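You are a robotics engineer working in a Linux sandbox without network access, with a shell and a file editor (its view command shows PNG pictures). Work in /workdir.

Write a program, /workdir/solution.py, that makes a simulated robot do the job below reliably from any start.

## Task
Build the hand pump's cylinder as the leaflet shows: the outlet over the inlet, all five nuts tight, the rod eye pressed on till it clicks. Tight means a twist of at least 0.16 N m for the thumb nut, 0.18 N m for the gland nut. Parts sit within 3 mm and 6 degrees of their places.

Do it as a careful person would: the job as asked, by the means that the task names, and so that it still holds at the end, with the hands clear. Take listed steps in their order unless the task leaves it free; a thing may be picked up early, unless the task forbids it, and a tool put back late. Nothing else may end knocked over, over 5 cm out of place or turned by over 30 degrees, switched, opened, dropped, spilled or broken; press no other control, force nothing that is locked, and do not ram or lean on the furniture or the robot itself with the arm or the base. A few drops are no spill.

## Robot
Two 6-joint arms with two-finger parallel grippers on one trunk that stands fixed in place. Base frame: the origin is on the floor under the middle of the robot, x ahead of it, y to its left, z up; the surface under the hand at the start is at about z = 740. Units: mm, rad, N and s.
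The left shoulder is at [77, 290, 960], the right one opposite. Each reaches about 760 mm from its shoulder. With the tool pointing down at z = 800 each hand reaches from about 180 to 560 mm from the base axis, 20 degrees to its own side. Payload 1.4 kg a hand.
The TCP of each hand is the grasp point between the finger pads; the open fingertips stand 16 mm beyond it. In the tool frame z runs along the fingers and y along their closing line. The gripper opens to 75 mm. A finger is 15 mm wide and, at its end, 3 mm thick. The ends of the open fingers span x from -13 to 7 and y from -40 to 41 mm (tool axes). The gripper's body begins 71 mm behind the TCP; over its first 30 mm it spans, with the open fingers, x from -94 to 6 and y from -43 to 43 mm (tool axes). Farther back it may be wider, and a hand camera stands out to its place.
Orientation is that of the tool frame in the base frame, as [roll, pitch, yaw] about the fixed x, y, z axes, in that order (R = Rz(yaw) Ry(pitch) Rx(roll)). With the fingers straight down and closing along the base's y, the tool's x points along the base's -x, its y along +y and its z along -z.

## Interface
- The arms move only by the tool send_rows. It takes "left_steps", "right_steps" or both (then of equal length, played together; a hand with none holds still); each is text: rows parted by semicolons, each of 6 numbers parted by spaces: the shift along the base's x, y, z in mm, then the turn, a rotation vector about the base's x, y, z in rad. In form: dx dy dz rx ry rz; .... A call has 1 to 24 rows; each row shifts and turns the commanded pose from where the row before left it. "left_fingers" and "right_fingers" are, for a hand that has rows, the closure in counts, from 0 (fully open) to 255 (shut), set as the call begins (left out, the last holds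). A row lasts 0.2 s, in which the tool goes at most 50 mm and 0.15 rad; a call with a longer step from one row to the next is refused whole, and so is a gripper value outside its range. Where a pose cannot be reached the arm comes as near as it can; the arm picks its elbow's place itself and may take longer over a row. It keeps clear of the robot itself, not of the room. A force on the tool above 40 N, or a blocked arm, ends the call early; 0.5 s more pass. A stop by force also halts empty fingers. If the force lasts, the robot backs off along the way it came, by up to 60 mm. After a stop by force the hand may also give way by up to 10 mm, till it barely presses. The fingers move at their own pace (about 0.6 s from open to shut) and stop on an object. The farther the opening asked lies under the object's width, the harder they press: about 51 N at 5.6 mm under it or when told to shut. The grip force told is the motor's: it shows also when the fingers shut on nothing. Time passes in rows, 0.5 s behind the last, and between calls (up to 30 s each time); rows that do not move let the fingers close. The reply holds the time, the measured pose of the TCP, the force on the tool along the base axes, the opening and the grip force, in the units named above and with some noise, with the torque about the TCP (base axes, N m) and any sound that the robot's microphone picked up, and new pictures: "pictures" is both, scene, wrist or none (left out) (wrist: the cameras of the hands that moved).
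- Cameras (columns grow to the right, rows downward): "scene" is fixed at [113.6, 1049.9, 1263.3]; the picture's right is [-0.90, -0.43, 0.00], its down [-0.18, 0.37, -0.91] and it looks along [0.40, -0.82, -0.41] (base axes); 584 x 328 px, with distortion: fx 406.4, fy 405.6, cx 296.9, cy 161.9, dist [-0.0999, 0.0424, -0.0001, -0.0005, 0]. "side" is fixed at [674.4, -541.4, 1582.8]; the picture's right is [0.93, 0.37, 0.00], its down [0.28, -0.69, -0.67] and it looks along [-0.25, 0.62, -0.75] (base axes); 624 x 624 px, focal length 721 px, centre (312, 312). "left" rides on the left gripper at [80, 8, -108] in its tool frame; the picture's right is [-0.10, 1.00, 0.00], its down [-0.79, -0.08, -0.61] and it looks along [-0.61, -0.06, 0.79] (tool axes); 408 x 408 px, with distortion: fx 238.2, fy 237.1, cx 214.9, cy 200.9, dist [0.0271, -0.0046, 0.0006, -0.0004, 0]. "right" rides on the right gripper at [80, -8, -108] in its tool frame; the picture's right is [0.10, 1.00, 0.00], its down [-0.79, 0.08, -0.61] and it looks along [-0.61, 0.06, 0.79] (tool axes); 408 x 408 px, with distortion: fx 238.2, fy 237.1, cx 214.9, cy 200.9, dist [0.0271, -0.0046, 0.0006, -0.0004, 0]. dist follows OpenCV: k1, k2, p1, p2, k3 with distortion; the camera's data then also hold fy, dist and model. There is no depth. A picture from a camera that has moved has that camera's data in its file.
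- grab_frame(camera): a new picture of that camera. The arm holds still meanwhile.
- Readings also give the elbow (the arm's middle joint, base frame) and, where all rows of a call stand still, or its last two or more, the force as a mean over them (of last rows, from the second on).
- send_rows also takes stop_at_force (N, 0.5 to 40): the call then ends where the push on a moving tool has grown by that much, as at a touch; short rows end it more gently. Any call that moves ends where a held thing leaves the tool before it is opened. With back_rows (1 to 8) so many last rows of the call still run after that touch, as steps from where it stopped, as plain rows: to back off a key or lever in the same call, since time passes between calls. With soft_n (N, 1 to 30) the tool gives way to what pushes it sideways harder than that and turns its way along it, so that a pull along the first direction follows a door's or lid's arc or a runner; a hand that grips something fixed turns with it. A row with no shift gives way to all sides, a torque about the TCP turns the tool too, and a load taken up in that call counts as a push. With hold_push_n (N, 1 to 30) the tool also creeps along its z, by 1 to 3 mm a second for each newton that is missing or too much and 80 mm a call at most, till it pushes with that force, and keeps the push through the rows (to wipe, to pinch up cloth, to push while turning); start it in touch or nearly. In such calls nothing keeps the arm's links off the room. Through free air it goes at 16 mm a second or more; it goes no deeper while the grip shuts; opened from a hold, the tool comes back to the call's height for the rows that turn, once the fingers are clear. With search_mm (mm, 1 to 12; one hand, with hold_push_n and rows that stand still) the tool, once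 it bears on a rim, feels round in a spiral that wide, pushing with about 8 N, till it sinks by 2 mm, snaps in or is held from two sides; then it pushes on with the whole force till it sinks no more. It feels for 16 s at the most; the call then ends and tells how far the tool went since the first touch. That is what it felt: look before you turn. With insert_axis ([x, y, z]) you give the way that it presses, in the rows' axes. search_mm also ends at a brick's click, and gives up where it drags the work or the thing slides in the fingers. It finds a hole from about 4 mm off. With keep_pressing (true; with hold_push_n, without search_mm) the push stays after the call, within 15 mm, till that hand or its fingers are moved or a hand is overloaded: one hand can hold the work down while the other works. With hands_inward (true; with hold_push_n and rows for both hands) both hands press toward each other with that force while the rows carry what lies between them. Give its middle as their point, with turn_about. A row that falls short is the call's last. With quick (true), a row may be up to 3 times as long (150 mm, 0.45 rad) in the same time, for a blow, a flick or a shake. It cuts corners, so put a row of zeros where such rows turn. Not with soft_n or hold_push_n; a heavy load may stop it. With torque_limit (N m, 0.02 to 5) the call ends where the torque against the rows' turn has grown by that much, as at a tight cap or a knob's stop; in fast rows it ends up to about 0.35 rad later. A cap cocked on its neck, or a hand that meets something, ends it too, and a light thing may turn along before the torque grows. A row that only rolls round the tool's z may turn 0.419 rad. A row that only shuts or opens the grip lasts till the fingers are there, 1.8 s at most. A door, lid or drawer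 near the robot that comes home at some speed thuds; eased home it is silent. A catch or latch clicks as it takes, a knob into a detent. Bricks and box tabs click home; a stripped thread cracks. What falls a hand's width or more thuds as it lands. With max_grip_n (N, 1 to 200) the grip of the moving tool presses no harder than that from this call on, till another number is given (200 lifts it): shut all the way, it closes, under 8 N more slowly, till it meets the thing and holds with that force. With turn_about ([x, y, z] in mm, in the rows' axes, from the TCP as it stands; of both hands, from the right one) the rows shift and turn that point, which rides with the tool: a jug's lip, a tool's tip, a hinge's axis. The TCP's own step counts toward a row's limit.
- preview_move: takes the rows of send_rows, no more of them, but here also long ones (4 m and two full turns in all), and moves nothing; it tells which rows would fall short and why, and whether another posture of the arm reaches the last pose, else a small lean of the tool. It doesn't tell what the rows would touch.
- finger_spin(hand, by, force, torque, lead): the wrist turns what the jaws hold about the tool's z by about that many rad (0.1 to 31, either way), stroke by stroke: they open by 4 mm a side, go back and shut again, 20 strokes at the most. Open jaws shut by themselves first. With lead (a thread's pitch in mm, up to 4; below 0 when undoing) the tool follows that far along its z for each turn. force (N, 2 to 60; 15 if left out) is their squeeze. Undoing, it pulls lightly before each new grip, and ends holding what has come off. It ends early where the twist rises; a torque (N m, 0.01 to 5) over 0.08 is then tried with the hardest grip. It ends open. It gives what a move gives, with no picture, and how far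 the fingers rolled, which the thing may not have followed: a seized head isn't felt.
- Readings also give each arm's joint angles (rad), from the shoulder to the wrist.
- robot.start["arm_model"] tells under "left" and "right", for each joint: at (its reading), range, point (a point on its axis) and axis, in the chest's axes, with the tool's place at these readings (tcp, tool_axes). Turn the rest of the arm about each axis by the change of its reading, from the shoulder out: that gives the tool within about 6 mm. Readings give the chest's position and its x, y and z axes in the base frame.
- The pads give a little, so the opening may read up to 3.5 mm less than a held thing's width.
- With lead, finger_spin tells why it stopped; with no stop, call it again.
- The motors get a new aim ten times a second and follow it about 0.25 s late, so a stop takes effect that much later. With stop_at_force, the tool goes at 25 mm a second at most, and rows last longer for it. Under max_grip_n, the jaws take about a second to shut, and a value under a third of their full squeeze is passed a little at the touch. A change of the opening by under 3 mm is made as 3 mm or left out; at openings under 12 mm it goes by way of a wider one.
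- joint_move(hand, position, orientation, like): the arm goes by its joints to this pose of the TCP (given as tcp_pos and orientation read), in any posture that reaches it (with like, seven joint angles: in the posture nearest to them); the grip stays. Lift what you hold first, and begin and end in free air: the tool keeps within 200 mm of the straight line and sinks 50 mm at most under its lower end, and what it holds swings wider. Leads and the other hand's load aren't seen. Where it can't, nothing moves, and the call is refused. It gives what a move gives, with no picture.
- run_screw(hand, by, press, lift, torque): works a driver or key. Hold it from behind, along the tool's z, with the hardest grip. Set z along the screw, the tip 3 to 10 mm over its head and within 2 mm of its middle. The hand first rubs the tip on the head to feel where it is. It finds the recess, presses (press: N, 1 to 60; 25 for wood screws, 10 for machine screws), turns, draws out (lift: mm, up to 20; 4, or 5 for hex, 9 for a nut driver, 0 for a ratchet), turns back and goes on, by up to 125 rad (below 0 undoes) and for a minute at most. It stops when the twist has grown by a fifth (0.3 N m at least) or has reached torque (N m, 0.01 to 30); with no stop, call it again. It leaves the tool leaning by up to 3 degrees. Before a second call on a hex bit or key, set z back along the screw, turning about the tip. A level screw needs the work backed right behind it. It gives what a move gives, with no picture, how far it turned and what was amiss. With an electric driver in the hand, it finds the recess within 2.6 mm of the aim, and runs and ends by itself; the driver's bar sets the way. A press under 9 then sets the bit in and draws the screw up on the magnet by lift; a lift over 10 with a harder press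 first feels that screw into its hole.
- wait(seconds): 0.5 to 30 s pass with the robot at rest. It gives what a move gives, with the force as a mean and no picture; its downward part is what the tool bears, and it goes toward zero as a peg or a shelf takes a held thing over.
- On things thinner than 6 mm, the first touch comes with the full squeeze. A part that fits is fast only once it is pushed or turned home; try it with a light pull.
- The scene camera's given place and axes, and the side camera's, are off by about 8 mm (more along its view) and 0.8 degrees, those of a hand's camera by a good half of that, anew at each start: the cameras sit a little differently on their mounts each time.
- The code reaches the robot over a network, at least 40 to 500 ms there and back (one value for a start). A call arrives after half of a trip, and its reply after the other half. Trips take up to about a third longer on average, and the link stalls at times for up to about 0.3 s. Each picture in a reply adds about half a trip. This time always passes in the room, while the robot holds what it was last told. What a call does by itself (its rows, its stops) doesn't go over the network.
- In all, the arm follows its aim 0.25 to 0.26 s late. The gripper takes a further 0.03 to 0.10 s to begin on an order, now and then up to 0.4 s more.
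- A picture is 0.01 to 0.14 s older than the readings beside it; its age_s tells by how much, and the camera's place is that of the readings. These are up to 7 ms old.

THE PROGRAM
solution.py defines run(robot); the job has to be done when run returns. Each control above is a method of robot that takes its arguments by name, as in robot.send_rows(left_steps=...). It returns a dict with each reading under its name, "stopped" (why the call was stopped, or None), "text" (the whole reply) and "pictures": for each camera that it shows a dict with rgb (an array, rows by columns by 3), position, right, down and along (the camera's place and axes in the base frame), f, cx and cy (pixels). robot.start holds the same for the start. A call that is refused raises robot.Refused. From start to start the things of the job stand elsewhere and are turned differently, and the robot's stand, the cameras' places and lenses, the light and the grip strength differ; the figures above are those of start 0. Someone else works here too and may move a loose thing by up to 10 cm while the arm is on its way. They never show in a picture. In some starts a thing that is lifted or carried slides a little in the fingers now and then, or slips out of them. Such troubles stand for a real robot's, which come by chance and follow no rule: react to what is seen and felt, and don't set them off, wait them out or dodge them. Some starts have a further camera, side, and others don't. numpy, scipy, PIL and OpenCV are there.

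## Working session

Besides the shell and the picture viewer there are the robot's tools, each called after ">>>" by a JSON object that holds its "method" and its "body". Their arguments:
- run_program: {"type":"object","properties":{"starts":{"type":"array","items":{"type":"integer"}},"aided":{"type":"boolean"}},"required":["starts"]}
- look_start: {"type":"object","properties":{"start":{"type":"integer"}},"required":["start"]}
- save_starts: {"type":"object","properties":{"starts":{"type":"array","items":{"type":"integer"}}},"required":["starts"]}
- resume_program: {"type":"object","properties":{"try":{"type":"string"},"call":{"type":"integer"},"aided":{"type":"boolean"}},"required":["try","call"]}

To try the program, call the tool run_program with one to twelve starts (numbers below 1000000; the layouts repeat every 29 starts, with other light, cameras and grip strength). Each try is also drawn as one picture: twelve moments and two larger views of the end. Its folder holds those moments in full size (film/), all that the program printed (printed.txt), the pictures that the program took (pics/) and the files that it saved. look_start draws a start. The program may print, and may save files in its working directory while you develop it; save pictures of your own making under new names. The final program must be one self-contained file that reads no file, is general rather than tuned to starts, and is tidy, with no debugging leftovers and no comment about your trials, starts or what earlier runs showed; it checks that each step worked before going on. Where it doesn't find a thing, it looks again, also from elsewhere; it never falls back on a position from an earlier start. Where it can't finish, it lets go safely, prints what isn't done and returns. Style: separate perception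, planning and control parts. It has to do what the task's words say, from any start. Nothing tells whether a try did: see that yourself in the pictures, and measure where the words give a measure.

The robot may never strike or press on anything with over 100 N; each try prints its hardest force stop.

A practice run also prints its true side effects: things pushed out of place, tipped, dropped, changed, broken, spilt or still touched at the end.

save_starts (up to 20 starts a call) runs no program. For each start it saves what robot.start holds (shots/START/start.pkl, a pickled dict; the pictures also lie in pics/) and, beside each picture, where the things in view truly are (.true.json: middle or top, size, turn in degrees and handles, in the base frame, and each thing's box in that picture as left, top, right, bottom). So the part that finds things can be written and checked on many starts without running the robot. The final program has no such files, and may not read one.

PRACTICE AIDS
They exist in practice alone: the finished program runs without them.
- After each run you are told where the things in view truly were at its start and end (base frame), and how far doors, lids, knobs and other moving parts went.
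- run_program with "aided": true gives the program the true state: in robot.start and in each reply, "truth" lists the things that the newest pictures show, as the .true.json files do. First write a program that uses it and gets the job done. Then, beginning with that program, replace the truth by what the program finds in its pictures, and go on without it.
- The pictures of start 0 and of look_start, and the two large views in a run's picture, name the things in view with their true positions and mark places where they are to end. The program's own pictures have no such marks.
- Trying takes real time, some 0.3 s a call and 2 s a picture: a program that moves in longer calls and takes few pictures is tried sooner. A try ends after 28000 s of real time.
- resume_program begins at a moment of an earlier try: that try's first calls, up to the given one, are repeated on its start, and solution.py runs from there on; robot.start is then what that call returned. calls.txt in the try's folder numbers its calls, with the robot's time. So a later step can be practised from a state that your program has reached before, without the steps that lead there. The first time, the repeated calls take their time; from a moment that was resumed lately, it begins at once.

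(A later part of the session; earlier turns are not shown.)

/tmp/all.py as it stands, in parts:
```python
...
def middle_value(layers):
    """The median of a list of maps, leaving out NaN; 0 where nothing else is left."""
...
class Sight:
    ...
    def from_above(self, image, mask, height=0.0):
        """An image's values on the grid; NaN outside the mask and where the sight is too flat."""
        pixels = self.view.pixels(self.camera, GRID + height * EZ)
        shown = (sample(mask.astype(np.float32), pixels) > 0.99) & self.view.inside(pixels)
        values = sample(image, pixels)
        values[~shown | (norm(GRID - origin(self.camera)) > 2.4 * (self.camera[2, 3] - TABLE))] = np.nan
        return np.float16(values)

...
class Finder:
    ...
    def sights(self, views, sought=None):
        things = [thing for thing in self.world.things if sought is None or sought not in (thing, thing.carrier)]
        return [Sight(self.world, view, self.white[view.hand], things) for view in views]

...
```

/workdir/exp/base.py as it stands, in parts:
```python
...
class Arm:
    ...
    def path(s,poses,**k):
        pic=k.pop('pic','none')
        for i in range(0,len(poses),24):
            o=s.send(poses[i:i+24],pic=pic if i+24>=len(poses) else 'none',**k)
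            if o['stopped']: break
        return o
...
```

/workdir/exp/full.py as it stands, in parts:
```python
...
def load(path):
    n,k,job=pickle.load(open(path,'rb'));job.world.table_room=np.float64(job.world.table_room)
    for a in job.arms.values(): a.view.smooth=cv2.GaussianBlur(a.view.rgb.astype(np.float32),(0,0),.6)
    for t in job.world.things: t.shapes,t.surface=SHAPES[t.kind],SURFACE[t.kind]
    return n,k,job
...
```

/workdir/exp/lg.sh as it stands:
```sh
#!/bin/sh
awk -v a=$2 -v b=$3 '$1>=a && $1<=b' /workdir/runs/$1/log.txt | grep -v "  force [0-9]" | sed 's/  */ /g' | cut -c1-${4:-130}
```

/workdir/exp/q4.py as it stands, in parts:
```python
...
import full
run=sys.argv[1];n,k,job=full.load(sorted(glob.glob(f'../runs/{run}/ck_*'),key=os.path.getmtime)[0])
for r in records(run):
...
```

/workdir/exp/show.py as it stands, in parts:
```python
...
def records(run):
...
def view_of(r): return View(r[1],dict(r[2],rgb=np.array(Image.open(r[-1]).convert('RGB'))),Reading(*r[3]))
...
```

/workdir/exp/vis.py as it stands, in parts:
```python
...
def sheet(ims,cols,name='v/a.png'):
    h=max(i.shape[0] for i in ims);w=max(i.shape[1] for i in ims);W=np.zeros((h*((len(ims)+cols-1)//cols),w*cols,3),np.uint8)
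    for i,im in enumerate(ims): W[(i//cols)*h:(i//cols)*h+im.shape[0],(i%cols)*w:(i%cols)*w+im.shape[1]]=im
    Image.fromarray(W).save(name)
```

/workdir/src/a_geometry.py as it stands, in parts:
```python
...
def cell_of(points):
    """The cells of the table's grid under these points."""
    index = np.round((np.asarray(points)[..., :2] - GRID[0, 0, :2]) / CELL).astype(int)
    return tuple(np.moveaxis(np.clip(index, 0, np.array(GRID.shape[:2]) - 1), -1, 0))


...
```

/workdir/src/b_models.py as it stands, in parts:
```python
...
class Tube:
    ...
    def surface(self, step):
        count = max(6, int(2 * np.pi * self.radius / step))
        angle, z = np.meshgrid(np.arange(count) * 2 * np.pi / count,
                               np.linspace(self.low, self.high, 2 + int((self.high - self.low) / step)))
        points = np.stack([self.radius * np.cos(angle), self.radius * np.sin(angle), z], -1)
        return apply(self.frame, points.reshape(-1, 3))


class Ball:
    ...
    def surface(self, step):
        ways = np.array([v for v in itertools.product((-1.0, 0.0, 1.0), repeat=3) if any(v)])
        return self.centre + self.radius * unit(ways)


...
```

View /workdir/runs/037_start19/film.png

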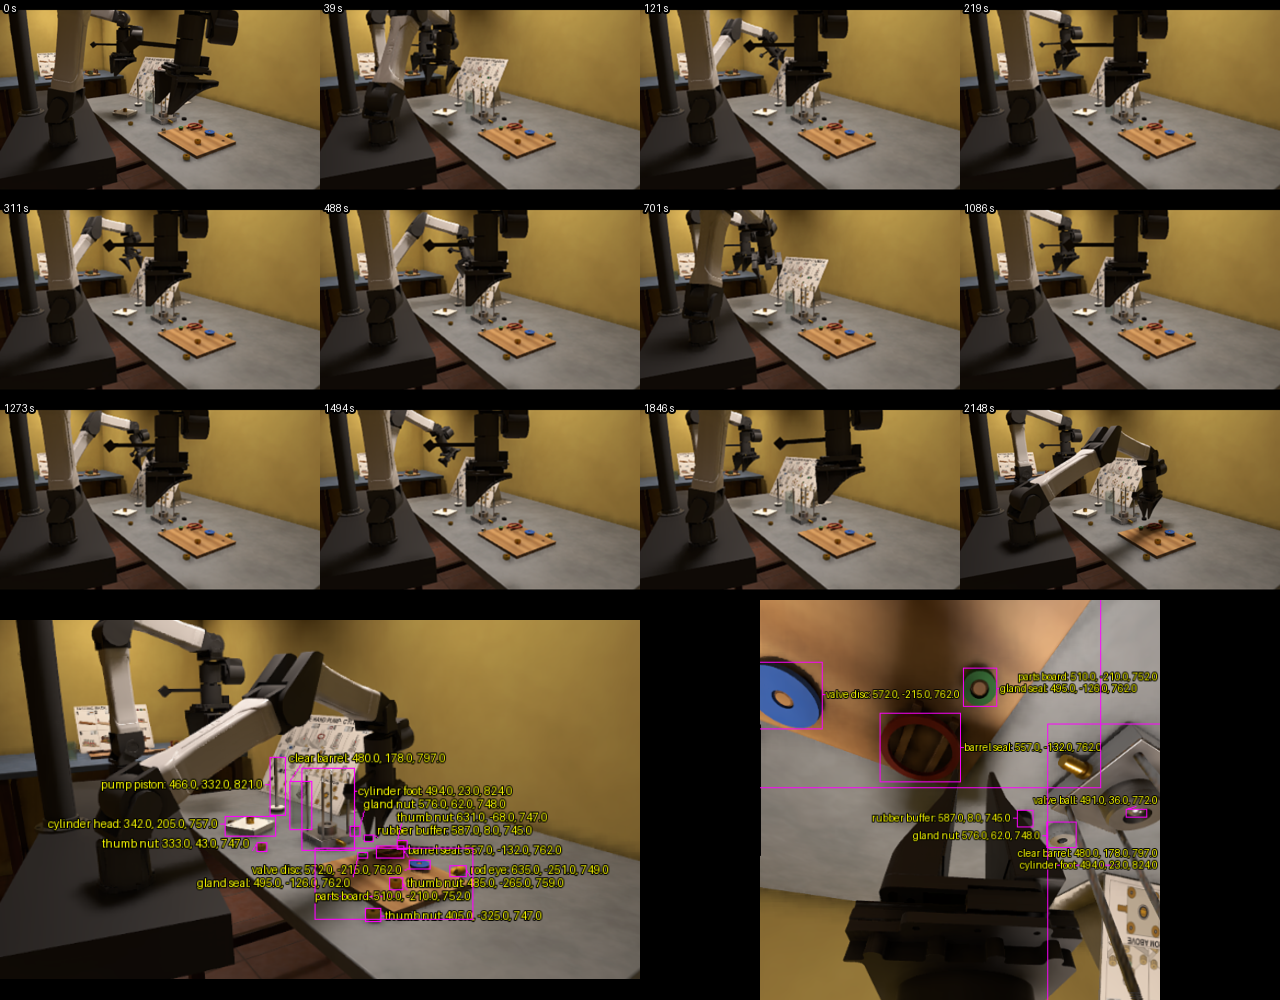

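```bash
cd /workdir; cat src/d_detect.py
```

```text
# ======================================================================================
# Perception: the search for the parts
# ======================================================================================

Guess = namedtuple("Guess", "score kind pose")


def tint(rgb):
    """Red over green and green over blue, as logarithms."""
    return -np.diff(np.log(rgb + 6.0), axis=-1)


def square(half, step):
    ticks = np.arange(-half, half + 0.1, step)
    return np.array([(x, y, 0) for x in ticks for y in ticks])


def largest_patch(mask):
    labels, count = ndimage.label(mask)
    return labels == 1 + np.bincount(labels.ravel())[1:].argmax() if count else mask


def middle_value(layers):
    """The median of a list of maps, leaving out NaN; 0 where nothing else is left."""
    rows = []
    for row in zip(*layers):
        ordered = np.sort(np.float32(row), 0)
        count = np.isfinite(ordered).sum(0, keepdims=True)
        rows.append(sum(np.take_along_axis(ordered, np.maximum(k, 0), 0)[0] for k in ((count - 1) // 2, count // 2)))
    return np.nan_to_num(np.array(rows) / 2)


class Sight:
    """A view made ready for a search: its camera, its true colours, and the pixels still unexplained."""

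    def __init__(self, world, view, white, things):
        self.view, self.camera, self.colours = view, world.camera_of(view), view.smooth / np.float32(white)
        self.past_hand = view.past_hand(world.arms[view.hand].mount())
        free = self.past_hand.astype(np.uint8)
        solids = [(apply(world.pose_of(thing), shape.surface(8.0)), shape.opaque and thing.kind != "board")
                  for thing in things for shape in thing.shapes]
        for points, filled in solids + [(solid.surface(30.0), True) for solid in world.fixtures]:
            ahead = (points - origin(self.camera)) @ self.camera[:3, 2] > 30
            if filled and ahead.sum() > 2:
                cv2.fillConvexPoly(free, cv2.convexHull(view.pixels(self.camera, points[ahead]).astype(np.int32)), 0)
        for thing in (thing for thing in things if thing.kind in ("board", "barrel")):
            at = view.pixels(self.camera, bare_outline(view, self.camera, thing.shapes, world.pose_of(thing), 1).points)
            free[tuple(at[view.inside(at)].round().astype(int).T[::-1])] = 0
        self.free = ndimage.binary_erosion(free, iterations=3)
        self.clutter = cv2.GaussianBlur(view.edge_maps().max(0) * self.free / np.float32(255), (0, 0), 5)

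    def distance_to(self, point):
        """How far the camera is from a point; infinite if the picture does not show it."""
        pixel, offset = self.view.pixels(self.camera, point), point - origin(self.camera)
        shown = self.view.inside(pixel, 10) and self.past_hand[int(pixel[1]), int(pixel[0])]
        return norm(offset) if shown and offset @ self.camera[:3, 2] > 30 else np.inf

    def from_above(self, image, mask, height=0.0):
        """An image's values on the grid; NaN outside the mask and where the sight is too flat."""
        pixels = self.view.pixels(self.camera, GRID + height * EZ)
        shown = (sample(mask.astype(np.float32), pixels) > 0.99) & self.view.inside(pixels)
        values = sample(image, pixels)
        values[~shown | (norm(GRID - origin(self.camera)) > 2.4 * (self.camera[2, 3] - TABLE))] = np.nan
        return np.float16(values)

    def contrasts(self, world):
        """How much the picture changes round each pixel that shows the table."""
        fine, coarse = (cv2.GaussianBlur(self.colours, (0, 0), sigma) for sigma in (1.0, 3.0))
        pixels = np.moveaxis(np.indices(self.free.shape)[::-1, 2::4, 2::4], 0, -1)
        room = world.room_at(self.view.on_plane(self.camera, pixels, TABLE)).reshape(pixels.shape[:2])
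        shown = self.free & (cv2.resize(room, self.free.shape[::-1]) > 16)
        return cv2.GaussianBlur(np.minimum(View.contrast(fine, coarse), 0.2) * shown, (0, 0), 3)

    def evidence(self, shapes, poses):
        """For like-turned poses near each other, the sum and the count of their outline's edge evidence."""
        middle = poses[len(poses) // 2]
        outline = bare_outline(self.view, self.camera, shapes, middle, 3.5)
        outline = Outline(*(rows[::1 + len(rows) // 90] for rows in outline))
        pixels = self.view.pixels(self.camera, outline.points + (origin(poses) - origin(middle))[:, None])
        at = tuple(np.moveaxis(np.clip(np.round(pixels).astype(int), 0, self.view.size - 1), -1, 0)[::-1])
        evidence = self.view.edge_evidence(pixels, self.view.projected(self.camera, outline)[1])
        return ((evidence - 0.4 * self.clutter[at]) * self.free[at]).sum(1), self.free[at].sum(1)

    def colour_of(self, kind, T):
        """The tint of what lies at a pose, and its brightness against what is round it."""
        centre = SURFACE[kind].mean(0)
        inside, outside = (sample(self.colours, self.view.pixels(self.camera, points)[None])[0] for points in (
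            apply(T, centre + (0.9 if kind == "barrel seal" else 0.75) * (SURFACE[kind] - centre)),
            apply(T, centre) + about(EZ, np.arange(20)) @ EX * (np.ptp(SURFACE[kind], axis=0).max() / 2 + 14)))
        return np.r_[np.median(tint(inside), 0), np.log((np.median(inside.max(1)) + 6) / (np.median(outside.max(1)) + 6))]

    def wood_rim(self):
        """The pixels at which the largest wood-coloured patch on the table borders on something else."""
        free = self.past_hand.copy()
        places = self.view.on_plane(self.camera, np.argwhere(free)[:, ::-1], TABLE)
        free[free] = (abs(places[:, :2] - [500, 0]) < [370, 620]).all(1)
        colours = cv2.GaussianBlur(self.colours, (0, 0), 1.0)
        wood = free & (norm((tint(colours) - [0.34, 0.42]) / [0.14, 0.22]) < 1) & (colours[..., 0] > 45)
        patch = largest_patch(ndimage.binary_opening(wood, iterations=3))
        if not patch.any() or np.percentile(colours[patch, 0], 70) < 1.2 * np.percentile(colours[free, 2], 70):
            return np.zeros((0, 2))
        rim = cv2.findContours(patch.astype(np.uint8), cv2.RETR_EXTERNAL, cv2.CHAIN_APPROX_NONE)[0][0][:, 0]
        hull, inner = cv2.convexHull(rim), ndimage.binary_erosion(free, iterations=3)
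        return np.array([p for p in rim[::4].astype(float) if inner[int(p[1]), int(p[0])]
                         and cv2.pointPolygonTest(hull, tuple(p), True) < 2.5]).reshape(-1, 2)


def nearest_sights(sights, point, count):
    nearest = sorted(sights, key=lambda sight: sight.distance_to(point))[:count]
    return [sight for sight in nearest if sight.distance_to(point) < 750]


def ranked(guesses):
    return sorted(guesses, key=lambda guess: -guess.score)


def scan(sights, kind, poses, shapes=None):
    """The best of like-turned poses, by the edges under its outline in all sights."""
    total, count = np.sum([sight.evidence(shapes or SHAPES[kind], poses) for sight in sights], 0)
    score = total / (count + 25)
    return Guess(score.max(), kind, poses[score.argmax()])


def discoloured(sights, guess):
    """How far the colour at a guess lies from its kind's."""
    if guess.kind not in COLOURS:
        return 0.0
    colour = np.median([sight.colour_of(guess.kind, guess.pose) for sight in sights], 0)
    return norm((colour - np.clip(colour, *COLOURS[guess.kind])) * [1.5, 1, 0.5])


def attitudes(kind, tilts, step):
    """The ways a part may be turned with its axis at these angles to the vertical, in steps of degrees."""
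    spins = (0, 45, 90, 135) if kind == "eye" else (0,)
    return [Rotation.from_euler("ZYZ", (azimuth, tilt, spin), degrees=True).as_matrix()
            for tilt in tilts if tilt <= 90 or kind not in TWO_WAY
            for azimuth in range(0, 360 if 0 < tilt < 180 else 1, step) for spin in spins]


class Finder:
    """Finds things in views, and enters them in the world."""

    def __init__(self, world):
        self.world, self.white = world, dict.fromkeys(SIDE, 1.0)

    def sights(self, views, sought=None):
        things = [thing for thing in self.world.things if sought is None or sought not in (thing, thing.carrier)]
        return [Sight(self.world, view, self.white[view.hand], things) for view in views]

    def review(self, views, things):
        """Learns from earlier views of these things; gives their fits."""
        present, fits = dict(self.world.readings), []
        for view in views:
            self.world.note(view.hand, view.reading)
            fits += [self.world.measure(view, thing) for thing in things]
        for hand, reading in present.items():
            self.world.note(hand, reading)
        return [fit for fit in fits if fit]

    def balance(self, views):
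        """Takes each camera's colour cast from the grey table."""
        for hand in SIDE:
            sights = [Sight(self.world, view, 1.0, []) for view in views if view.hand == hand]
            colours = np.vstack([sight.from_above(sight.colours, sight.past_hand)[110:290:4, 100:500:4].reshape(-1, 3)
                                 for sight in sights])
            colours = colours[colours.min(1) > 25]
            for _ in range(3):
                off = norm(tint(colours) - np.median(tint(colours), 0))
                colours = colours[off <= np.percentile(off, 70)]
            self.white[hand] = colours.mean(0) / colours.mean()

    def find_board(self, views):
        """Finds the board by its colour; this also brings the arms' errors down to a few mm."""
        world, seen = self.world, []
        for sight in self.sights(views):
            rim = sight.wood_rim()
            if len(rim) > 30:
                points = sight.view.on_plane(sight.camera, rim, TABLE + BOARD_TOP)[:, :2].astype(np.float32)
                seen.append((abs(cv2.contourArea(points) / (230 * 190) - 1), sight.view, rim, cv2.minAreaRect(points)))
        seen = sorted((one for one in seen if one[0] < 0.5 and max(one[3][1]) < 280), key=lambda one: one[0])
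        if {view.hand for _, view, _, _ in seen} != set(SIDE):
            return
        centre, sides, angle = seen[0][3]
        start = pose([*centre, TABLE], about(EZ, np.radians(angle + 90 * (sides[0] < sides[1]))))
        board, present = world.add("board", start, [40, 40, 0.3], 0.001, 0.2), dict(world.readings)
        for _, view, rim, _ in seen:
            world.note(view.hand, view.reading)
            T, camera = world.pose_of(board), world.camera_of(view)
            G, blur = world.gradient_in_view(view, board, origin(T)), np.diag([3.0, 3, 5, 0.02, 0.02, 0.015]) ** 2
            root = np.linalg.cholesky(G @ world.covariance @ G.T + blur)

            def misfit(x):
                points = view.on_plane(inverse(nudged(T, root @ x)) @ camera, rim, BOARD_TOP)
                return np.r_[(abs(points[:, :2]) - [115, 95]).max(1) / 4, x / 2]

            fit = least_squares(misfit, np.zeros(6), loss="soft_l1")
            if np.median(abs(fit.fun)) < 0.7 and norm(fit.x) < 5:
                J = fit.jac[:-6] @ np.linalg.inv(root)
                information = np.linalg.solve(np.eye(6) + J.T @ J @ blur, J.T @ J)
                world.correct(G, information, information @ root @ fit.x)
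        world.readings = present
        self.review(views, [board])

    def map_table(self, views):
        """Finds how far the grey top extends, and the bright leaflet that stands on it."""
        layers = [sight.from_above(sight.colours, sight.past_hand) for sight in self.sights(views)]
        picture = cv2.GaussianBlur(middle_value(layers), (0, 0), 1.5)
        level, grey = picture.mean(-1), norm(tint(picture)) < 0.2
        level /= np.median(level[grey & (level > 25)])
        top = grey & (level > 0.25)
        top[cell_of(apply(self.world.the("board").local, square(120, 1.0) * [1, 0.85, 1]))] = True
        top = ndimage.binary_fill_holes(largest_patch(ndimage.binary_opening(top, iterations=3)))
        self.world.table_room = CELL * ndimage.distance_transform_edt(top)
        bright = (level > 1.3) & (norm(tint(picture) - 0.07) < 0.2)
        for thing in self.world.things:
            bright &= norm(GRID - origin(thing.local)) > 0.85 * np.ptp(thing.surface[:, :2], axis=0).max()
        step = np.stack([ndimage.gaussian_filter(np.log(level + 0.1), 2.0, order) for order in ((1, 0), (0, 1))], -1)
        rim = bright & ndimage.binary_dilation(~bright & grey & (level > 0.4), iterations=2) & (norm(step) > 0.025)
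        points, normals, best = GRID[rim], np.c_[unit(step[rim]), np.zeros(rim.sum())], (0, None)
        for R in about(EZ, np.radians(np.arange(-80, 81.0))):
            local = points[normals @ R[:, 0] > 0.95] @ R
            lined = abs(local[:, None, 0] - np.arange(300, 950, 2.0)) < 3
            if lined.sum(0).max() > best[0]:
                best = lined.sum(0).max(), R, local[lined[:, lined.sum(0).argmax()]]
        if best[0] > 40:
            _, R, edge = best
            front, (first, last) = edge[:, 0].mean(), np.percentile(edge[:, 1], [2, 98])
            self.world.fixtures = [Solid([R @ [front + x, y, TABLE + z] for x, z in LEAFLET_SECTION
                                          for y in (first - 12, max(last, first + LEAFLET_WIDTH) + 12)])]

    def enter(self, views, guess):
        """Adds a thing to the world; one that is near a resting pose is taken to be in it."""
        world, kind, T = self.world, guess.kind, guess.pose
        axis, middle = T[:3, 2], apply(T, MIDDLE[kind])
        rest = min(np.radians(RESTS.get(kind, (0,))), key=lambda tilt: abs(tilt - tilt_of(T)))
        flat = abs(rest - tilt_of(T)) < (0.1 if abs(world.off_board(middle)) < 16 else 0.2) and kind != "eye"
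        if flat:
            R = turn_between(axis, unit(axis * [1, 1, 0]) * np.sin(rest) + EZ * np.cos(rest)) @ axes(T)
            T = world.resting(kind, R, middle)
            if middle[2] > apply(T, MIDDLE[kind])[2] + 4:
                T = pose(middle - R @ MIDDLE[kind], R)
        thing = world.add(kind, T, [2, 2, 0.3 if flat and kind not in SEALS else 0.8], 0.002 if flat else 0.06, 0.05)
        thing.score = guess.score
        self.review(views, [thing])
        if kind in SEALS and thing.local[2, 3] > TABLE + BOARD_TOP + 3:
            world.pegs.append(apply(thing.local, 1.5 * thing.surface))
        return thing

    def guess_large(self, views, kind, tilts=(0,), near=None):
        """The likeliest pose of a large part: first by what is round its axis, then by its corners and pipe."""
        world, shapes = self.world, SHAPES[kind]
        sights = self.sights(views, *world.every(kind))
        axial = [shape for shape in shapes if isinstance(shape, Tube) and not origin(shape.frame).any()]
        guesses = [Guess(0.0, kind, pose())]
        for place in GRID[12::24, 12::24].reshape(-1, 3):
            places = place + square(24, 2 if tilts == (0,) else 4)
            places = places[world.table_room[cell_of(places)] > 15]
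            seeing = nearest_sights(sights, place, 4)
            if len(places) and seeing and (near is None or norm((place - near)[:2]) < 220):
                best = ranked(scan(seeing, kind, world.resting(kind, R, places), axial)
                              for R in attitudes(kind, tilts, 6))[0]
                guesses.append(best._replace(score=best.score - discoloured(seeing, best)))
        if len(axial) == len(shapes) or len(guesses) < 7:
            return ranked(guesses)[0]
        best = ranked(scan(nearest_sights(sights, origin(T), 4) or sights, kind,
                           pose(origin(T) + square(6, 2), about(EZ, yaw)))
                      for _, _, T in ranked(guesses)[:6] for yaw in np.radians(np.arange(0, 90, 4)))[0]
        pipes = [shape for shape in shapes if isinstance(shape, Tube) and shape.frame[2, 2] < 0.5]
        quarters = best.pose @ pose(R=about(EZ, np.arange(4) * np.pi / 2))
        return best._replace(pose=ranked(scan(sights, kind, T[None], pipes) for T in quarters)[0].pose)

    def spots(self, views):
        """The places on the table where something small and unexplained lies, the clearest first."""
        world = self.world
        layers = [sight.from_above(sight.contrasts(world), ~ndimage.binary_opening(~sight.free, iterations=5), 12)
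                  for sight in self.sights(views)]
        contrast = cv2.GaussianBlur(middle_value(layers), (0, 0), 1.5)
        usable = (world.table_room > 14) & (np.minimum(*(reach_of(hand, GRID) for hand in SIDE)) < 780)
        contrast -= np.median(contrast[usable & (contrast > 0)])
        peaks = (contrast == ndimage.maximum_filter(contrast, 17)) & (contrast > 0.006) & usable
        return GRID[peaks][np.argsort(-contrast[peaks])][:32] + 12 * EZ

    def explained(self, place):
        return any(norm((apply(self.world.pose_of(thing), thing.surface) - place)[:, :2]).min() < 8
                   or norm((self.world.middle_of(thing) - place)[:2]) < np.ptp(thing.surface[:, 1]) / 2
                   for thing in self.world.things if thing.kind != "board" and thing.carrier is None)

    def settled(self, sights, guess):
        """A guess fitted to all sights at once, and scored by how much of its outline then lies on edges."""
        T, shapes = guess.pose, SHAPES[guess.kind]
        for shift, tilt in ((2.0, 0.15), (1.0, 0.08), (0.7, 0.04), (0.5, 0.02)):
            pivot, spread = apply(T, MIDDLE[guess.kind]), np.diag([shift] * 3 + [tilt] * 3) ** 2
            outlines = [(sight, self.world.outline(sight.view, shapes, T, spacing=2.0)) for sight in sights]
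            fits = [refined(sight.view, sight.camera, outline, pivot, spread, np.zeros(6))
                    for sight, outline in outlines if len(outline.points) > 8]
            information, pull = np.linalg.inv(spread), np.zeros(6)
            for fit in fits:
                damping = np.linalg.inv(np.eye(6) + fit.information @ np.diag([0.25] * 3 + [0] * 3))
                information, pull = information + damping @ fit.information, pull + damping @ fit.pull
            T = nudged(pose(pivot), np.linalg.solve(information, pull)) @ pose(-pivot) @ T
        score = sum(fit.quality * fit.count for fit in fits) / (sum(fit.count for fit in fits) + 15 * len(sights))
        return Guess(score - discoloured(sights, guess._replace(pose=T)), guess.kind, T)

    def guess_small(self, views, place):
        """The likeliest small part and its pose at a place."""
        world, guesses = self.world, [Guess(0.0, None, None)]
        views = sorted(views, key=lambda view: norm(origin(world.camera_of(view)) - place)
                       + 1000 * ~view.inside(view.pixels(world.camera_of(view), place)))
        sights = nearest_sights(self.sights(views[:7]), place, 3)
        for kind in set(PARTS) - set(LARGE) if sights else ():
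            poses = world.resting(kind, np.eye(3), place + square(30 if kind == "barrel seal" else 15, 1.5))
            first = ranked(scan(sights, kind, shifted(poses, lift * EZ)) for lift in (0, 4, 8))[0]
            if discoloured(sights, first) > 0.35:
                continue
            middle, tries = apply(first.pose, MIDDLE[kind]), [(first, 0.0)]
            if kind in RESTS:
                leaning = [(22, 45, 68), (112, 135, 158)] * int(abs(world.off_board(middle)) < 20)
                places = middle + square(9 if kind == "eye" else 6, 1.5)
                tries = [(guess, 0.02 * (len(tilts) > 1) + 0.02 * (tilts != ((90,) if kind == "eye" else (0,))))
                         for tilts in [(tilt,) for tilt in RESTS[kind]] + leaning
                         for guess in ranked(scan(sights, kind, world.resting(kind, R, places))
                                             for R in attitudes(kind, tilts, 20))[:4 if kind == "eye" else 1]]
            for guess, doubt in tries:
                guess = self.settled(sights, guess)
                guesses.append(guess._replace(score=guess.score - doubt))
        self.dbg = ranked(guesses)
        return ranked(guesses)[0]
```

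```bash
cd /workdir/exp; for s in 10 11 12 13 14 15 16 17 18 19; do echo "== $s: $(sed -n '1,/=====/p' ../runs/037_start$s/log.txt | grep -E 'large|fits' | sed 's/  */ /g; s/^ *[0-9]* //; s/large//; s/ 740.\]/]/' | tr '\n' ' ')"; done
```

```text
== 10:  foot 0 0.45 [ 474. -110. 739.5] fits [(0.78), (0.77)]  head 0 0.51 [322. -62.] fits [(0.85), (0.87)]  piston 0 0.5 [550. 184.] fits [(0.87), (0.76)]  barrel 0 0.17 [576. 66.] fits [(0.29), (0.31)] 
== 11:  foot 0 0.46 [424. 82. 739.5] fits [(0.73), (0.72)]  head 0 0.54 [344. -14.] fits [(0.88), (0.76)]  piston 0 0.49 [506. 166.] fits [(0.76), (0.85)]  barrel 0 0.33 [336. 386.] fits [(0.51), (0.42)] 
== 12:  foot 0 0.41 [472. 162. 739.5] fits [(0.74), (0.77)]  head 0 0.5 [384. 272.] fits [(0.78), (0.84)]  piston 0 0.43 [264. 370.] fits [(0.8), (0.83)]  barrel 0 0.19 [412. 406.] fits [(0.31), (0.3)] 
== 13:  foot 0 0.44 [506. 206. 739.5] fits [(0.75), (0.76)]  head 0 0.04 [646. 372.]  piston 0 0.51 [368. 256.] fits [(0.83), (0.9)]  barrel 0 0.26 [676. 370.] fits [(0.27), (0.23)] 
== 14:  foot 0 0.45 [496. 80. 739.5] fits [(0.76), (0.79)]  head 0 0.52 [444. 280.] fits [(0.84), (0.9)]  piston 0 0.49 [572. 322.] fits [(0.84), (0.76)]  barrel 0 0.3 [592. 422.] fits [(0.38), (0.42)] 
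== 15:  foot 0 0.42 [552. 38. 739.5] fits [(0.62), (0.7)]  head 0 0.1 [ 750. -162.]  piston 0 0.51 [556. 226.] fits [(0.79), (0.79)]  barrel 0 0.27 [796. 120.] fits [(0.23), (0.27)] 
== 16:  foot 0 0.47 [520. 118. 739.5] fits [(0.71), (0.75)]  head 0 0.51 [322. 314.] fits [(0.85), (0.82)]  piston 0 0.54 [484. 264.] fits [(0.78), (0.77)]  barrel 0 0.38 [670. 192.] fits [(0.33), (0.21)] 
== 17:  foot 0 0.49 [ 484. -106. 739.5] fits [(0.8), (0.79)]  head 0 0.15 [720. -96.]  piston 0 0.47 [684. 172.] fits [(0.77), (0.83)]  barrel 0 0.3 [530. 116.] fits [(0.39), (0.39)] 
== 18:  foot 0 0.48 [524. 74. 739.5] fits [(0.77), (0.8)]  head 0 0.09 [738. 116.]  piston 0 0.5 [594. 176.] fits [(0.78), (0.85)]  barrel 0 0.18 [372. 132.] fits [(0.42), (0.43)] 
== 19:  foot 0 0.4 [476. 38. 739.5] fits [(0.66), (0.72)]  head 0 0.07 [ 566. -208. 752.]  piston 0 0.21 [688. 566.] fits [(0.2), (0.17)]  piston 97 0.37 [301.89 165.87 764.53] fits [(0.15), (0.19)]  barrel 0 0.2 [466. 184.] fits [(0.25), (0.25)] 
```

```bash
cd /workdir/exp; export OMP_NUM_THREADS=1; cat > q9.py <<'E'
from show import *
import full
ims=[]
for run in sys.argv[1:]:
    n,k,job=full.load(sorted(glob.glob(f'../runs/{run}/ck_*'),key=os.path.getmtime)[0]);W=job.world
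    views=[view_of(r) for r in records(run) if r[0]<=23]
    pic=middle_value([s.from_above(s.colours,s.past_hand) for s in job.finder.sights(views)])
    im=np.clip(pic*1.2,0,255).astype(np.uint8).copy()
    im[(W.table_room>0)&(W.table_room<3)]=(0,255,0)
    for s in W.fixtures:
        for p in s.surface(10.): im[cell_of(p)]=(255,0,0)
    im=im[::-1,::-1].copy();cv2.putText(im,run,(3,14),0,.5,(255,255,0));ims.append(im)
sheet(ims,2)
E
python q9.py 037_start13 037_start15 037_start17 037_start18 037_start19 037_start14; grep -n "LEAFLET" ../src/b_models.py
```

```text
211:LEAFLET_WIDTH, LEAFLET_SECTION = 420.0, ((-6, 0), (92, 270), (200, 0))
```

View /workdir/v/a.png

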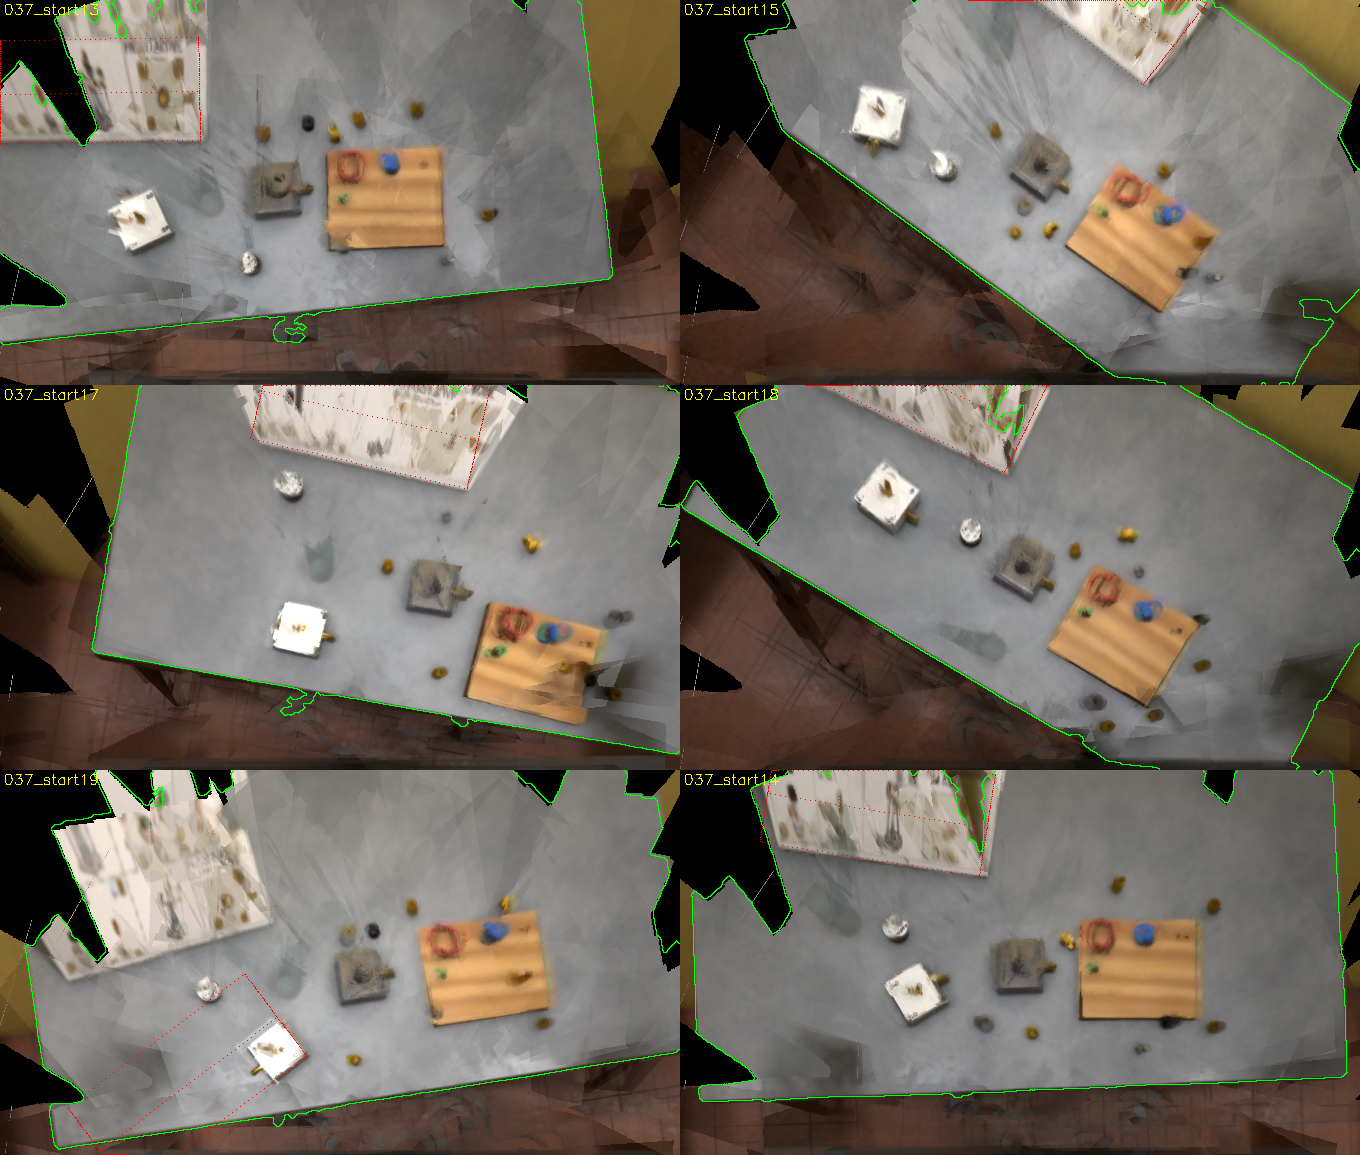

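```bash
cd /workdir; ls runs | sed 's/_start.*//' | uniq -c | tr '\n' ' '; echo; ls -d runs/*/views.pkl | sed 's/runs.//; s/.views.pkl//' | tr '\n' ' '; ls exp; sed -n 150,262p src/b_models.py
```

```text
      1 003       3 004       1 005       2 006       2 007       1 008       1 009       1 010       1 011       1 012       1 013       1 014       1 015       1 016       1 017       1 018       1 019       1 020       1 021       1 022       1 023       1 024       1 025       1 026       1 027       1 028      12 029       1 030       1 031       1 032       6 033       2 034      10 035       1 036      10 037 
030_start0 031_start0 032_start0 033_start0 033_start1 033_start2 033_start4 033_start6 033_start7 035_start0 035_start1 035_start2 035_start3 035_start4 035_start5 035_start6 035_start7 035_start8 035_start9 036_start9 037_start10 037_start11 037_start12 037_start13 037_start14 037_start15 037_start16 037_start17 037_start18 037_start19 __pycache__
base.py
ch.py
chk.py
close.py
d1.py
d2.py
d3.py
d4.py
dev.py
dims.py
dims2.py
e2.py
e3.py
e4.py
e5.py
e6.py
e7.py
ed.py
edges.py
errmodel.py
far.py
far2.py
fitcams.py
fitdims.py
fitfinger.py
fr.py
ft.py
full.py
hd.py
ins.py
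k1.py
lay.py
lg.sh
lib.py
mock.py
multi.sh
mv.py
nut.py
p1.py
q1.py
q2.py
q3.py
q4.py
q5.py
q6.py
q7.py
q8.py
q9.py
rep.py
res.py
rg.py
show.py
stair.py
sv.py
t1.py
t2.py
tour.py
tr.py
vis.py
x1.py
x2.py
x3.py

# Each part's frame lies in the middle of its underside, with z up as it is built in.
# The pipes of the foot and of the head point along x.
ROD_PLACES = np.array([[34.0, 34, 0], [-34, 34, 0], [-34, -34, 0], [34, -34, 0]])
PLATE_TOP, BOSS_TOP, ROD_TOP, PISTON_TOP, HEAD_PLATE, BOARD_TOP = 22.9, 44.0, 168.0, 206.5, 18.8, 12.0
EYE_RING = pose(23.6 * EZ, about(EX, np.pi / 2))
SHAPES = {
    "foot": [block((-44.5, 44.5), (-44.5, 44.5), (0.5, PLATE_TOP)), Tube(22.5, PLATE_TOP, 42.5), pipe(13.0),
             Tube(20.9, 42.5, BOSS_TOP, 10.0, rims=(False, True))]
    + [Tube(2.8, PLATE_TOP, ROD_TOP, frame=pose(place)) for place in ROD_PLACES],
    "ball": [Ball(9.2)],
    "barrel seal": [Tube(28.4, 0, 4, 23.0)],
    "barrel": [Tube(26.7, 0, 115, 23.0, opaque=False)],
    "piston": [Tube(22.4, 0, 15), Tube(4.7, 15, 163)],
    "disc": [Tube(19.0, 0, 4, 5.5)],
    "head": [block((-45, 45), (-45, 45), (5, HEAD_PLATE)), Tube(9.8, HEAD_PLATE, 35, 5.6), Tube(22.3, 0, 5), pipe(11.8)]
    + [ring(4.0, HEAD_PLATE, place) for place in ROD_PLACES],
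    "thumb nut": [Tube(11.1, 4, 14, 2.9), Tube(6.5, 0, 4, 2.9, rims=(True, False))],
    "gland seal": [Tube(9.8, 0, 5, 5.6)],
    "gland nut": [Tube(14.4, 0, 17, 5.2), ring(10.0, 0)],
    "buffer": [Tube(11.8, 0, 10, 5.2)],
    "eye": [Tube(9.0, 0, 14.3), Tube(8.1, -4.4, 4.4, 3.8, frame=EYE_RING), ring(5.0, 0)],
    "lump": [Tube(16.0, 0, 18)],  # stands in for a small part that is taken anyhow
    "board": [block((-115, 115), (-95, 95), (0, BOARD_TOP))],
}
PARTS = ["foot", "head", "piston", "barrel", "ball", "barrel seal", "disc", "gland seal", "gland nut", "buffer",
         "eye"] + 4 * ["thumb nut"]
LARGE, SEALS = PARTS[:4], ("barrel seal", "disc", "gland seal")
TWO_WAY = SEALS + ("barrel", "buffer")  # alike at both ends
KEYED, DROPPED = ("foot", "head"), ("ball", "barrel seal")  # not round; let go above their places
# The angles between a part's axis and the vertical at which it rests on a flat top.
RESTS = {"barrel": (0, 90), "piston": (0, 97), "buffer": (0, 90), "thumb nut": (0, 90, 180),
         "gland nut": (0, 90, 180), "eye": (0, 90)}
# The least and the most of a part's two tints and of its brightness against its surroundings.
COLOURS = {"ball": ((0, 0, -0.7), (0.15, 0.3, 0.1)), "barrel seal": ((0.7, 0, -0.4), (1.3, 0.35, 0.7)),
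           "disc": ((-0.8, -0.9, -0.3), (-0.3, -0.4, 0.7)), "gland seal": ((-1.1, 0.3, -0.7), (-0.25, 0.8, 0.3)),
           "buffer": ((-0.1, -0.1, -2.2), (0.15, 0.2, -0.8)), "thumb nut": ((0.15, 0.65, -1), (0.5, 1.7, 0.7)),
           "gland nut": ((0, -0.05, -0.8), (0.2, 0.5, 0.5)), "eye": ((0.2, 0.9, -0.2), (0.4, 2.2, 0.6)),
           "barrel": ((-0.1, -0.05, -0.3), (-0.02, 0.08, 0.05))}
# The heights of a part's underside over the foot's: where it is clear above the pump, where it meets an
# opening or a rod's end, where it is let go and where it then rests. Then the hardest push that it gets,
# and the price of holding it at a slant.
Seat = namedtuple("Seat", "above entries release rest push slant")
SEATS = {
    "ball": Seat(185, (), 50, 23, 0, 0),
    "barrel seal": Seat(185, (), 120, 37, 0, 8),
    "barrel": Seat(185, (BOSS_TOP,), 27, 27, 26, 4),
    "piston": Seat(185, (142,), 44.8, 44.8, 14, 2),
    "disc": Seat(222, (PISTON_TOP,), 185, 60, 6, 5),
    "head": Seat(222, (PISTON_TOP - 5, ROD_TOP - 5), 138.5, 138, 9, 4),
    "thumb nut": Seat(184, (ROD_TOP,), 164, 164, 3, 5),
    "gland seal": Seat(222, (PISTON_TOP,), 177, 177, 22, 6),
    "gland nut": Seat(222, (193,), 169.5, 169.5, 16, 5),
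    "buffer": Seat(222, (PISTON_TOP,), 183, 183, 25, 6),
    "eye": Seat(222, (PISTON_TOP,), 196, 196, 30, 8),
}
# How the barrel's seal may come to lie: level round the boss, askew round it, or hanging on its top.
SEAL_POSES = [pose(z * EZ) for z in range(24, 42, 3)] + [
    pose(R=about(EZ, np.radians(azimuth))) @ pose([x, 0, z], about(EY, tilt))
    for x, z, tilt, step in ((0, 31, 0.2, 45), (0, 36, 0.2, 45), (4.5, 39, 0.55, 20), (9, 39, 0.56, 20))
    for azimuth in range(0, 360, step)]
LEAFLET_WIDTH, LEAFLET_SECTION = 420.0, ((-6, 0), (92, 270), (200, 0))
SURFACE = {kind: np.vstack([shape.surface(7.0) for shape in shapes]) for kind, shapes in SHAPES.items()}
MIDDLE = {kind: EZ * points[:, 2].max() / 2 for kind, points in SURFACE.items()}

# A finger's section at each level z of the tool frame: x of its back and front, and its thickness.
FINGER = np.array([[16.0, -6, 5, 2.7], [2, -18.6, 5, 5.2], [-11, -30, 5, 7.6],
                   [-40, -58, 5.3, 19.5], [-55, -88, 6, 24]])
# The line of a finger that its own camera sees against the background; y counts from the pad.
FINGER_LINE = np.array([[-47.0, 2.0, -29.6], [-18.6, 0.15, 1.9], [-5.6, 0.1, 15.8], [4.3, 0.15, 16.1],
                        [4.95, 2.7, 16.5], [5.1, 7.6, -11.3], [5.3, 22.3, -47.2]])
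FINGER_SOLIDS = [Solid([(x, y, z) for z, back, front, thick in FINGER[i:i + 2]
                        for x in (back, front) for y in (0, thick)]) for i in range(len(FINGER) - 1)]
PALM = block((-94, 7), (-70, 70), (-110, -55))
MOUNTS = {"left": pose([79.3, 7.8, -108.1], turn(np.array([-0.4965, -0.5472, 1.6017]))),
          "right": pose([79.3, -9.0, -108.0], turn(np.array([-0.5336, -0.4836, 1.4156])))}


@lru_cache(maxsize=None)
def hand_spheres(hand, width):
    """The hand as spheres in the tool frame: rows of x, y, z and radius."""
    rows = []
    for z in np.r_[16:-12:-4.0, -15:-56:-5.0]:
        back, front, thick = (np.interp(-z, -FINGER[:, 0], FINGER[:, k]) for k in (1, 2, 3))
        xs, ys = np.linspace(back, front, int((front - back) / 5) + 2), np.linspace(0, thick, int(thick / 4.5) + 2)
        rows += [(x, side * (width / 2 + y), z, 0) for x in xs for y in ys for side in (1, -1)
                 if x in (back, front) or y in (0, thick)]
    half = max(46, width / 2 + 25)
    rows += [(x, y, z, 6) for x in np.linspace(-88, 0, 11) for y in np.linspace(6 - half, half - 6, 11)
             for z in (-62, -76, -90) if z == -62 or x in (-88, 0) or abs(y) > half - 7]
    rows += [(-45, 0, z, 34) for z in (-105, -130, -155, -180)]
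    rows += [(x, 8 * SIDE[hand], -122, 9) for x in range(0, 70, 12)] + [(83, 8 * SIDE[hand], -116, 17)]
    return np.array(rows, float)


class FingerPair:
    """Both fingers at some opening, as the hand's own camera sees them."""

    def __init__(self, width):
        self.width = width

    def edges(self, eye, step):
        lines = [(FINGER_LINE + EY * self.width / 2) * [1, side, 1] for side in (1, -1)]
        return joined(along_segment(a, b, step / 3 if norm(b - a) < 13 else step)
                      for line in lines for a, b in zip(line, line[1:]))

    def hides(self, points, eye, grow):
        hidden = PALM.hides(points, eye, grow)
        for side, solid in itertools.product((1, -1), FINGER_SOLIDS):
            mirror, gap = np.array([1, side, 1]), EY * self.width / 2
            hidden |= solid.hides(points * mirror - gap, eye * mirror - gap, grow)
        return hidden
```

```bash
cd /workdir/exp; ./lg.sh 037_start13 150 237 150 | grep -v "spot\|large\|fits" | cut -c1-120 | head -90; cat q3.py
```

```text
 169 move barrel left [ 3.3 20. 0.07] from [490.4 335.47 740.01] 0 to None
 171 hover barrel ((0.59), (0.7), 196)
 174 miss [ 1.25 0.25 -0.36] 0
 175 width 52.1
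 176 held ((0.55), (5.1), 215) [-0.53 -0.68 -0.31 0.01 0. -0. ] 52.1
 178 chose 0.52 5.24 [ 4.14 1.84 40.06] 32.13 [0.46 0.27]
 178 lever [ 0.74 -0.67 0. ] 5.0
 181 miss [-0.1 -0.6 -0.54] 0
 182 line [14.68 7.88 45.41] [-0.2 0. ] [0.5, 0.3, 2.1] 52.1 
 183 line [ 8.11 6.19 46.39] [-1.5 -1.1] [2.6, -1.4, -0.3] 52.1 
 185 chose 0.57 10.7 [ 1.58 0.42 40.09] 25.31 [0.34 0.26]
 185 lever [ 0.81 -0.58 0. ] 4.91
 188 miss [-1.14 -0.32 -0.1 ] 0
 189 line [13.06 9.62 45.5 ] [0.2 0.1] [-0.2, -0.5, 1.0] 52.1 
 190 line [ 7.91 5.63 46.64] [-1.7 -0.8] [3.3, -2.4, -1.2] 52.1 
 192 chose 0.53 20.77 [ 1.32 0.55 38.94] 22.93 [0.31 0.24]
 192 lever [ 0.82 -0.58 0. ] 4.84
 195 miss [ 0.46 -0.74 -0.84] 0
 196 line [13.47 9.33 45.5 ] [-0. 0.2] [-0.1, 0.1, 0.0] 52.1 
 197 line [ 7.72 5.43 46.32] [-1.6 -0.8] [2.9, -1.8, -0.2] 52.1 
 199 chose 0.46 2.48 [ 1.4 1.05 30.67] 12.44 [0.15 0.16]
 200 chose 0.57 17.67 [ 1.17 0.63 38.54] 22.2 [0.29 0.24]
 200 lever [ 0.83 -0.55 0. ] 4.74
 203 miss [-0.08 2.91 -0.05] 0
 206 miss [-0.65 -1.49 -0.05] 0
 207 line [11.25 10. 45.73] [ 0.1 -0.3] [0.3, -0.4, 0.5] 52.1 
 208 line [ 7.09 5.89 47.67] [-1.3 -1.1] [2.2, -1.4, 0.0] 52.1 
 210 chose 0.44 7.1 [ 3.21 9.62 33.84] 29.36 [0.12 0.48]
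 210 lever [1. 0.05 0. ] 4.74
 213 miss [-0.4 0.03 -0.01] 0
 214 line [ 5.04 18.03 48.24] [-0.4 -0.3] [-0.2, -0.8, 1.0] 52.1 
 215 line [ 4.29 8.9 48.75] [-0.9 -1.9] [2.5, -0.5, 0.2] 52.1 
 217 chose 0.58 8.95 [ 0.22 0.14 39.69] 17.97 [0.21 0.22]
 218 chose 0.59 8.7 [ 0.39 0.21 38.94] 18.64 [0.23 0.22]
 221 miss [-1.15 0.08 0. ] 4.27
 224 miss [-1.95 -0.03 0. ] 2.98
 227 miss [ 1.5 1.11 -0. ] 2.75
 230 miss [ 0.03 -0.55 0. ] 2.4
 231 line [ 0.36 -0.06 48.73] [0. 0.1] [-1.3, 0.6, 8.6] 52.1 
 232 !! the barrel does not go on.
 235 put [ 8. -2.15 17.37 -0.01 -0.03 0. ]
 237 !! the barrel is to be looked for where it was put.
from show import *
run,a,b=sys.argv[1],int(sys.argv[2]),int(sys.argv[3]);F=None
L={}
for l in open(f'../runs/{run}/log.txt'):
    w=l.split()
    if w and w[0].isdigit() and w[1] in('chose','line','press','drive'): L[int(w[0])]=w[1]+' '+(w[2] if w[1]=='chose' else l[l.rindex('['):l.rindex(']')+1])
for r in records(run):
    T=true_things(r[6]);F=next((P for k,P,t in T if k=='foot'),F)
    if not a<=r[0]<=b: continue
    E={t[0]:t[1] for t in r[5]};f=inverse(E['foot']);s=''
    for kind in('barrel','barrel seal'):
        e=f@E[kind];c=[(inverse(F)@P,t) for k,P,t in T if k==kind]
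        s+=f" | {origin(e).round(1)} {np.degrees(e[:2,2]).round()}"
        if c and kind!='barrel': s+=f" true {origin(c[0][0])[:2].round(1)} {c[0][1]['centre'][2]-740} t{c[0][1]['tilt']}"
    print(r[0],s,L.get(r[0],''))
```

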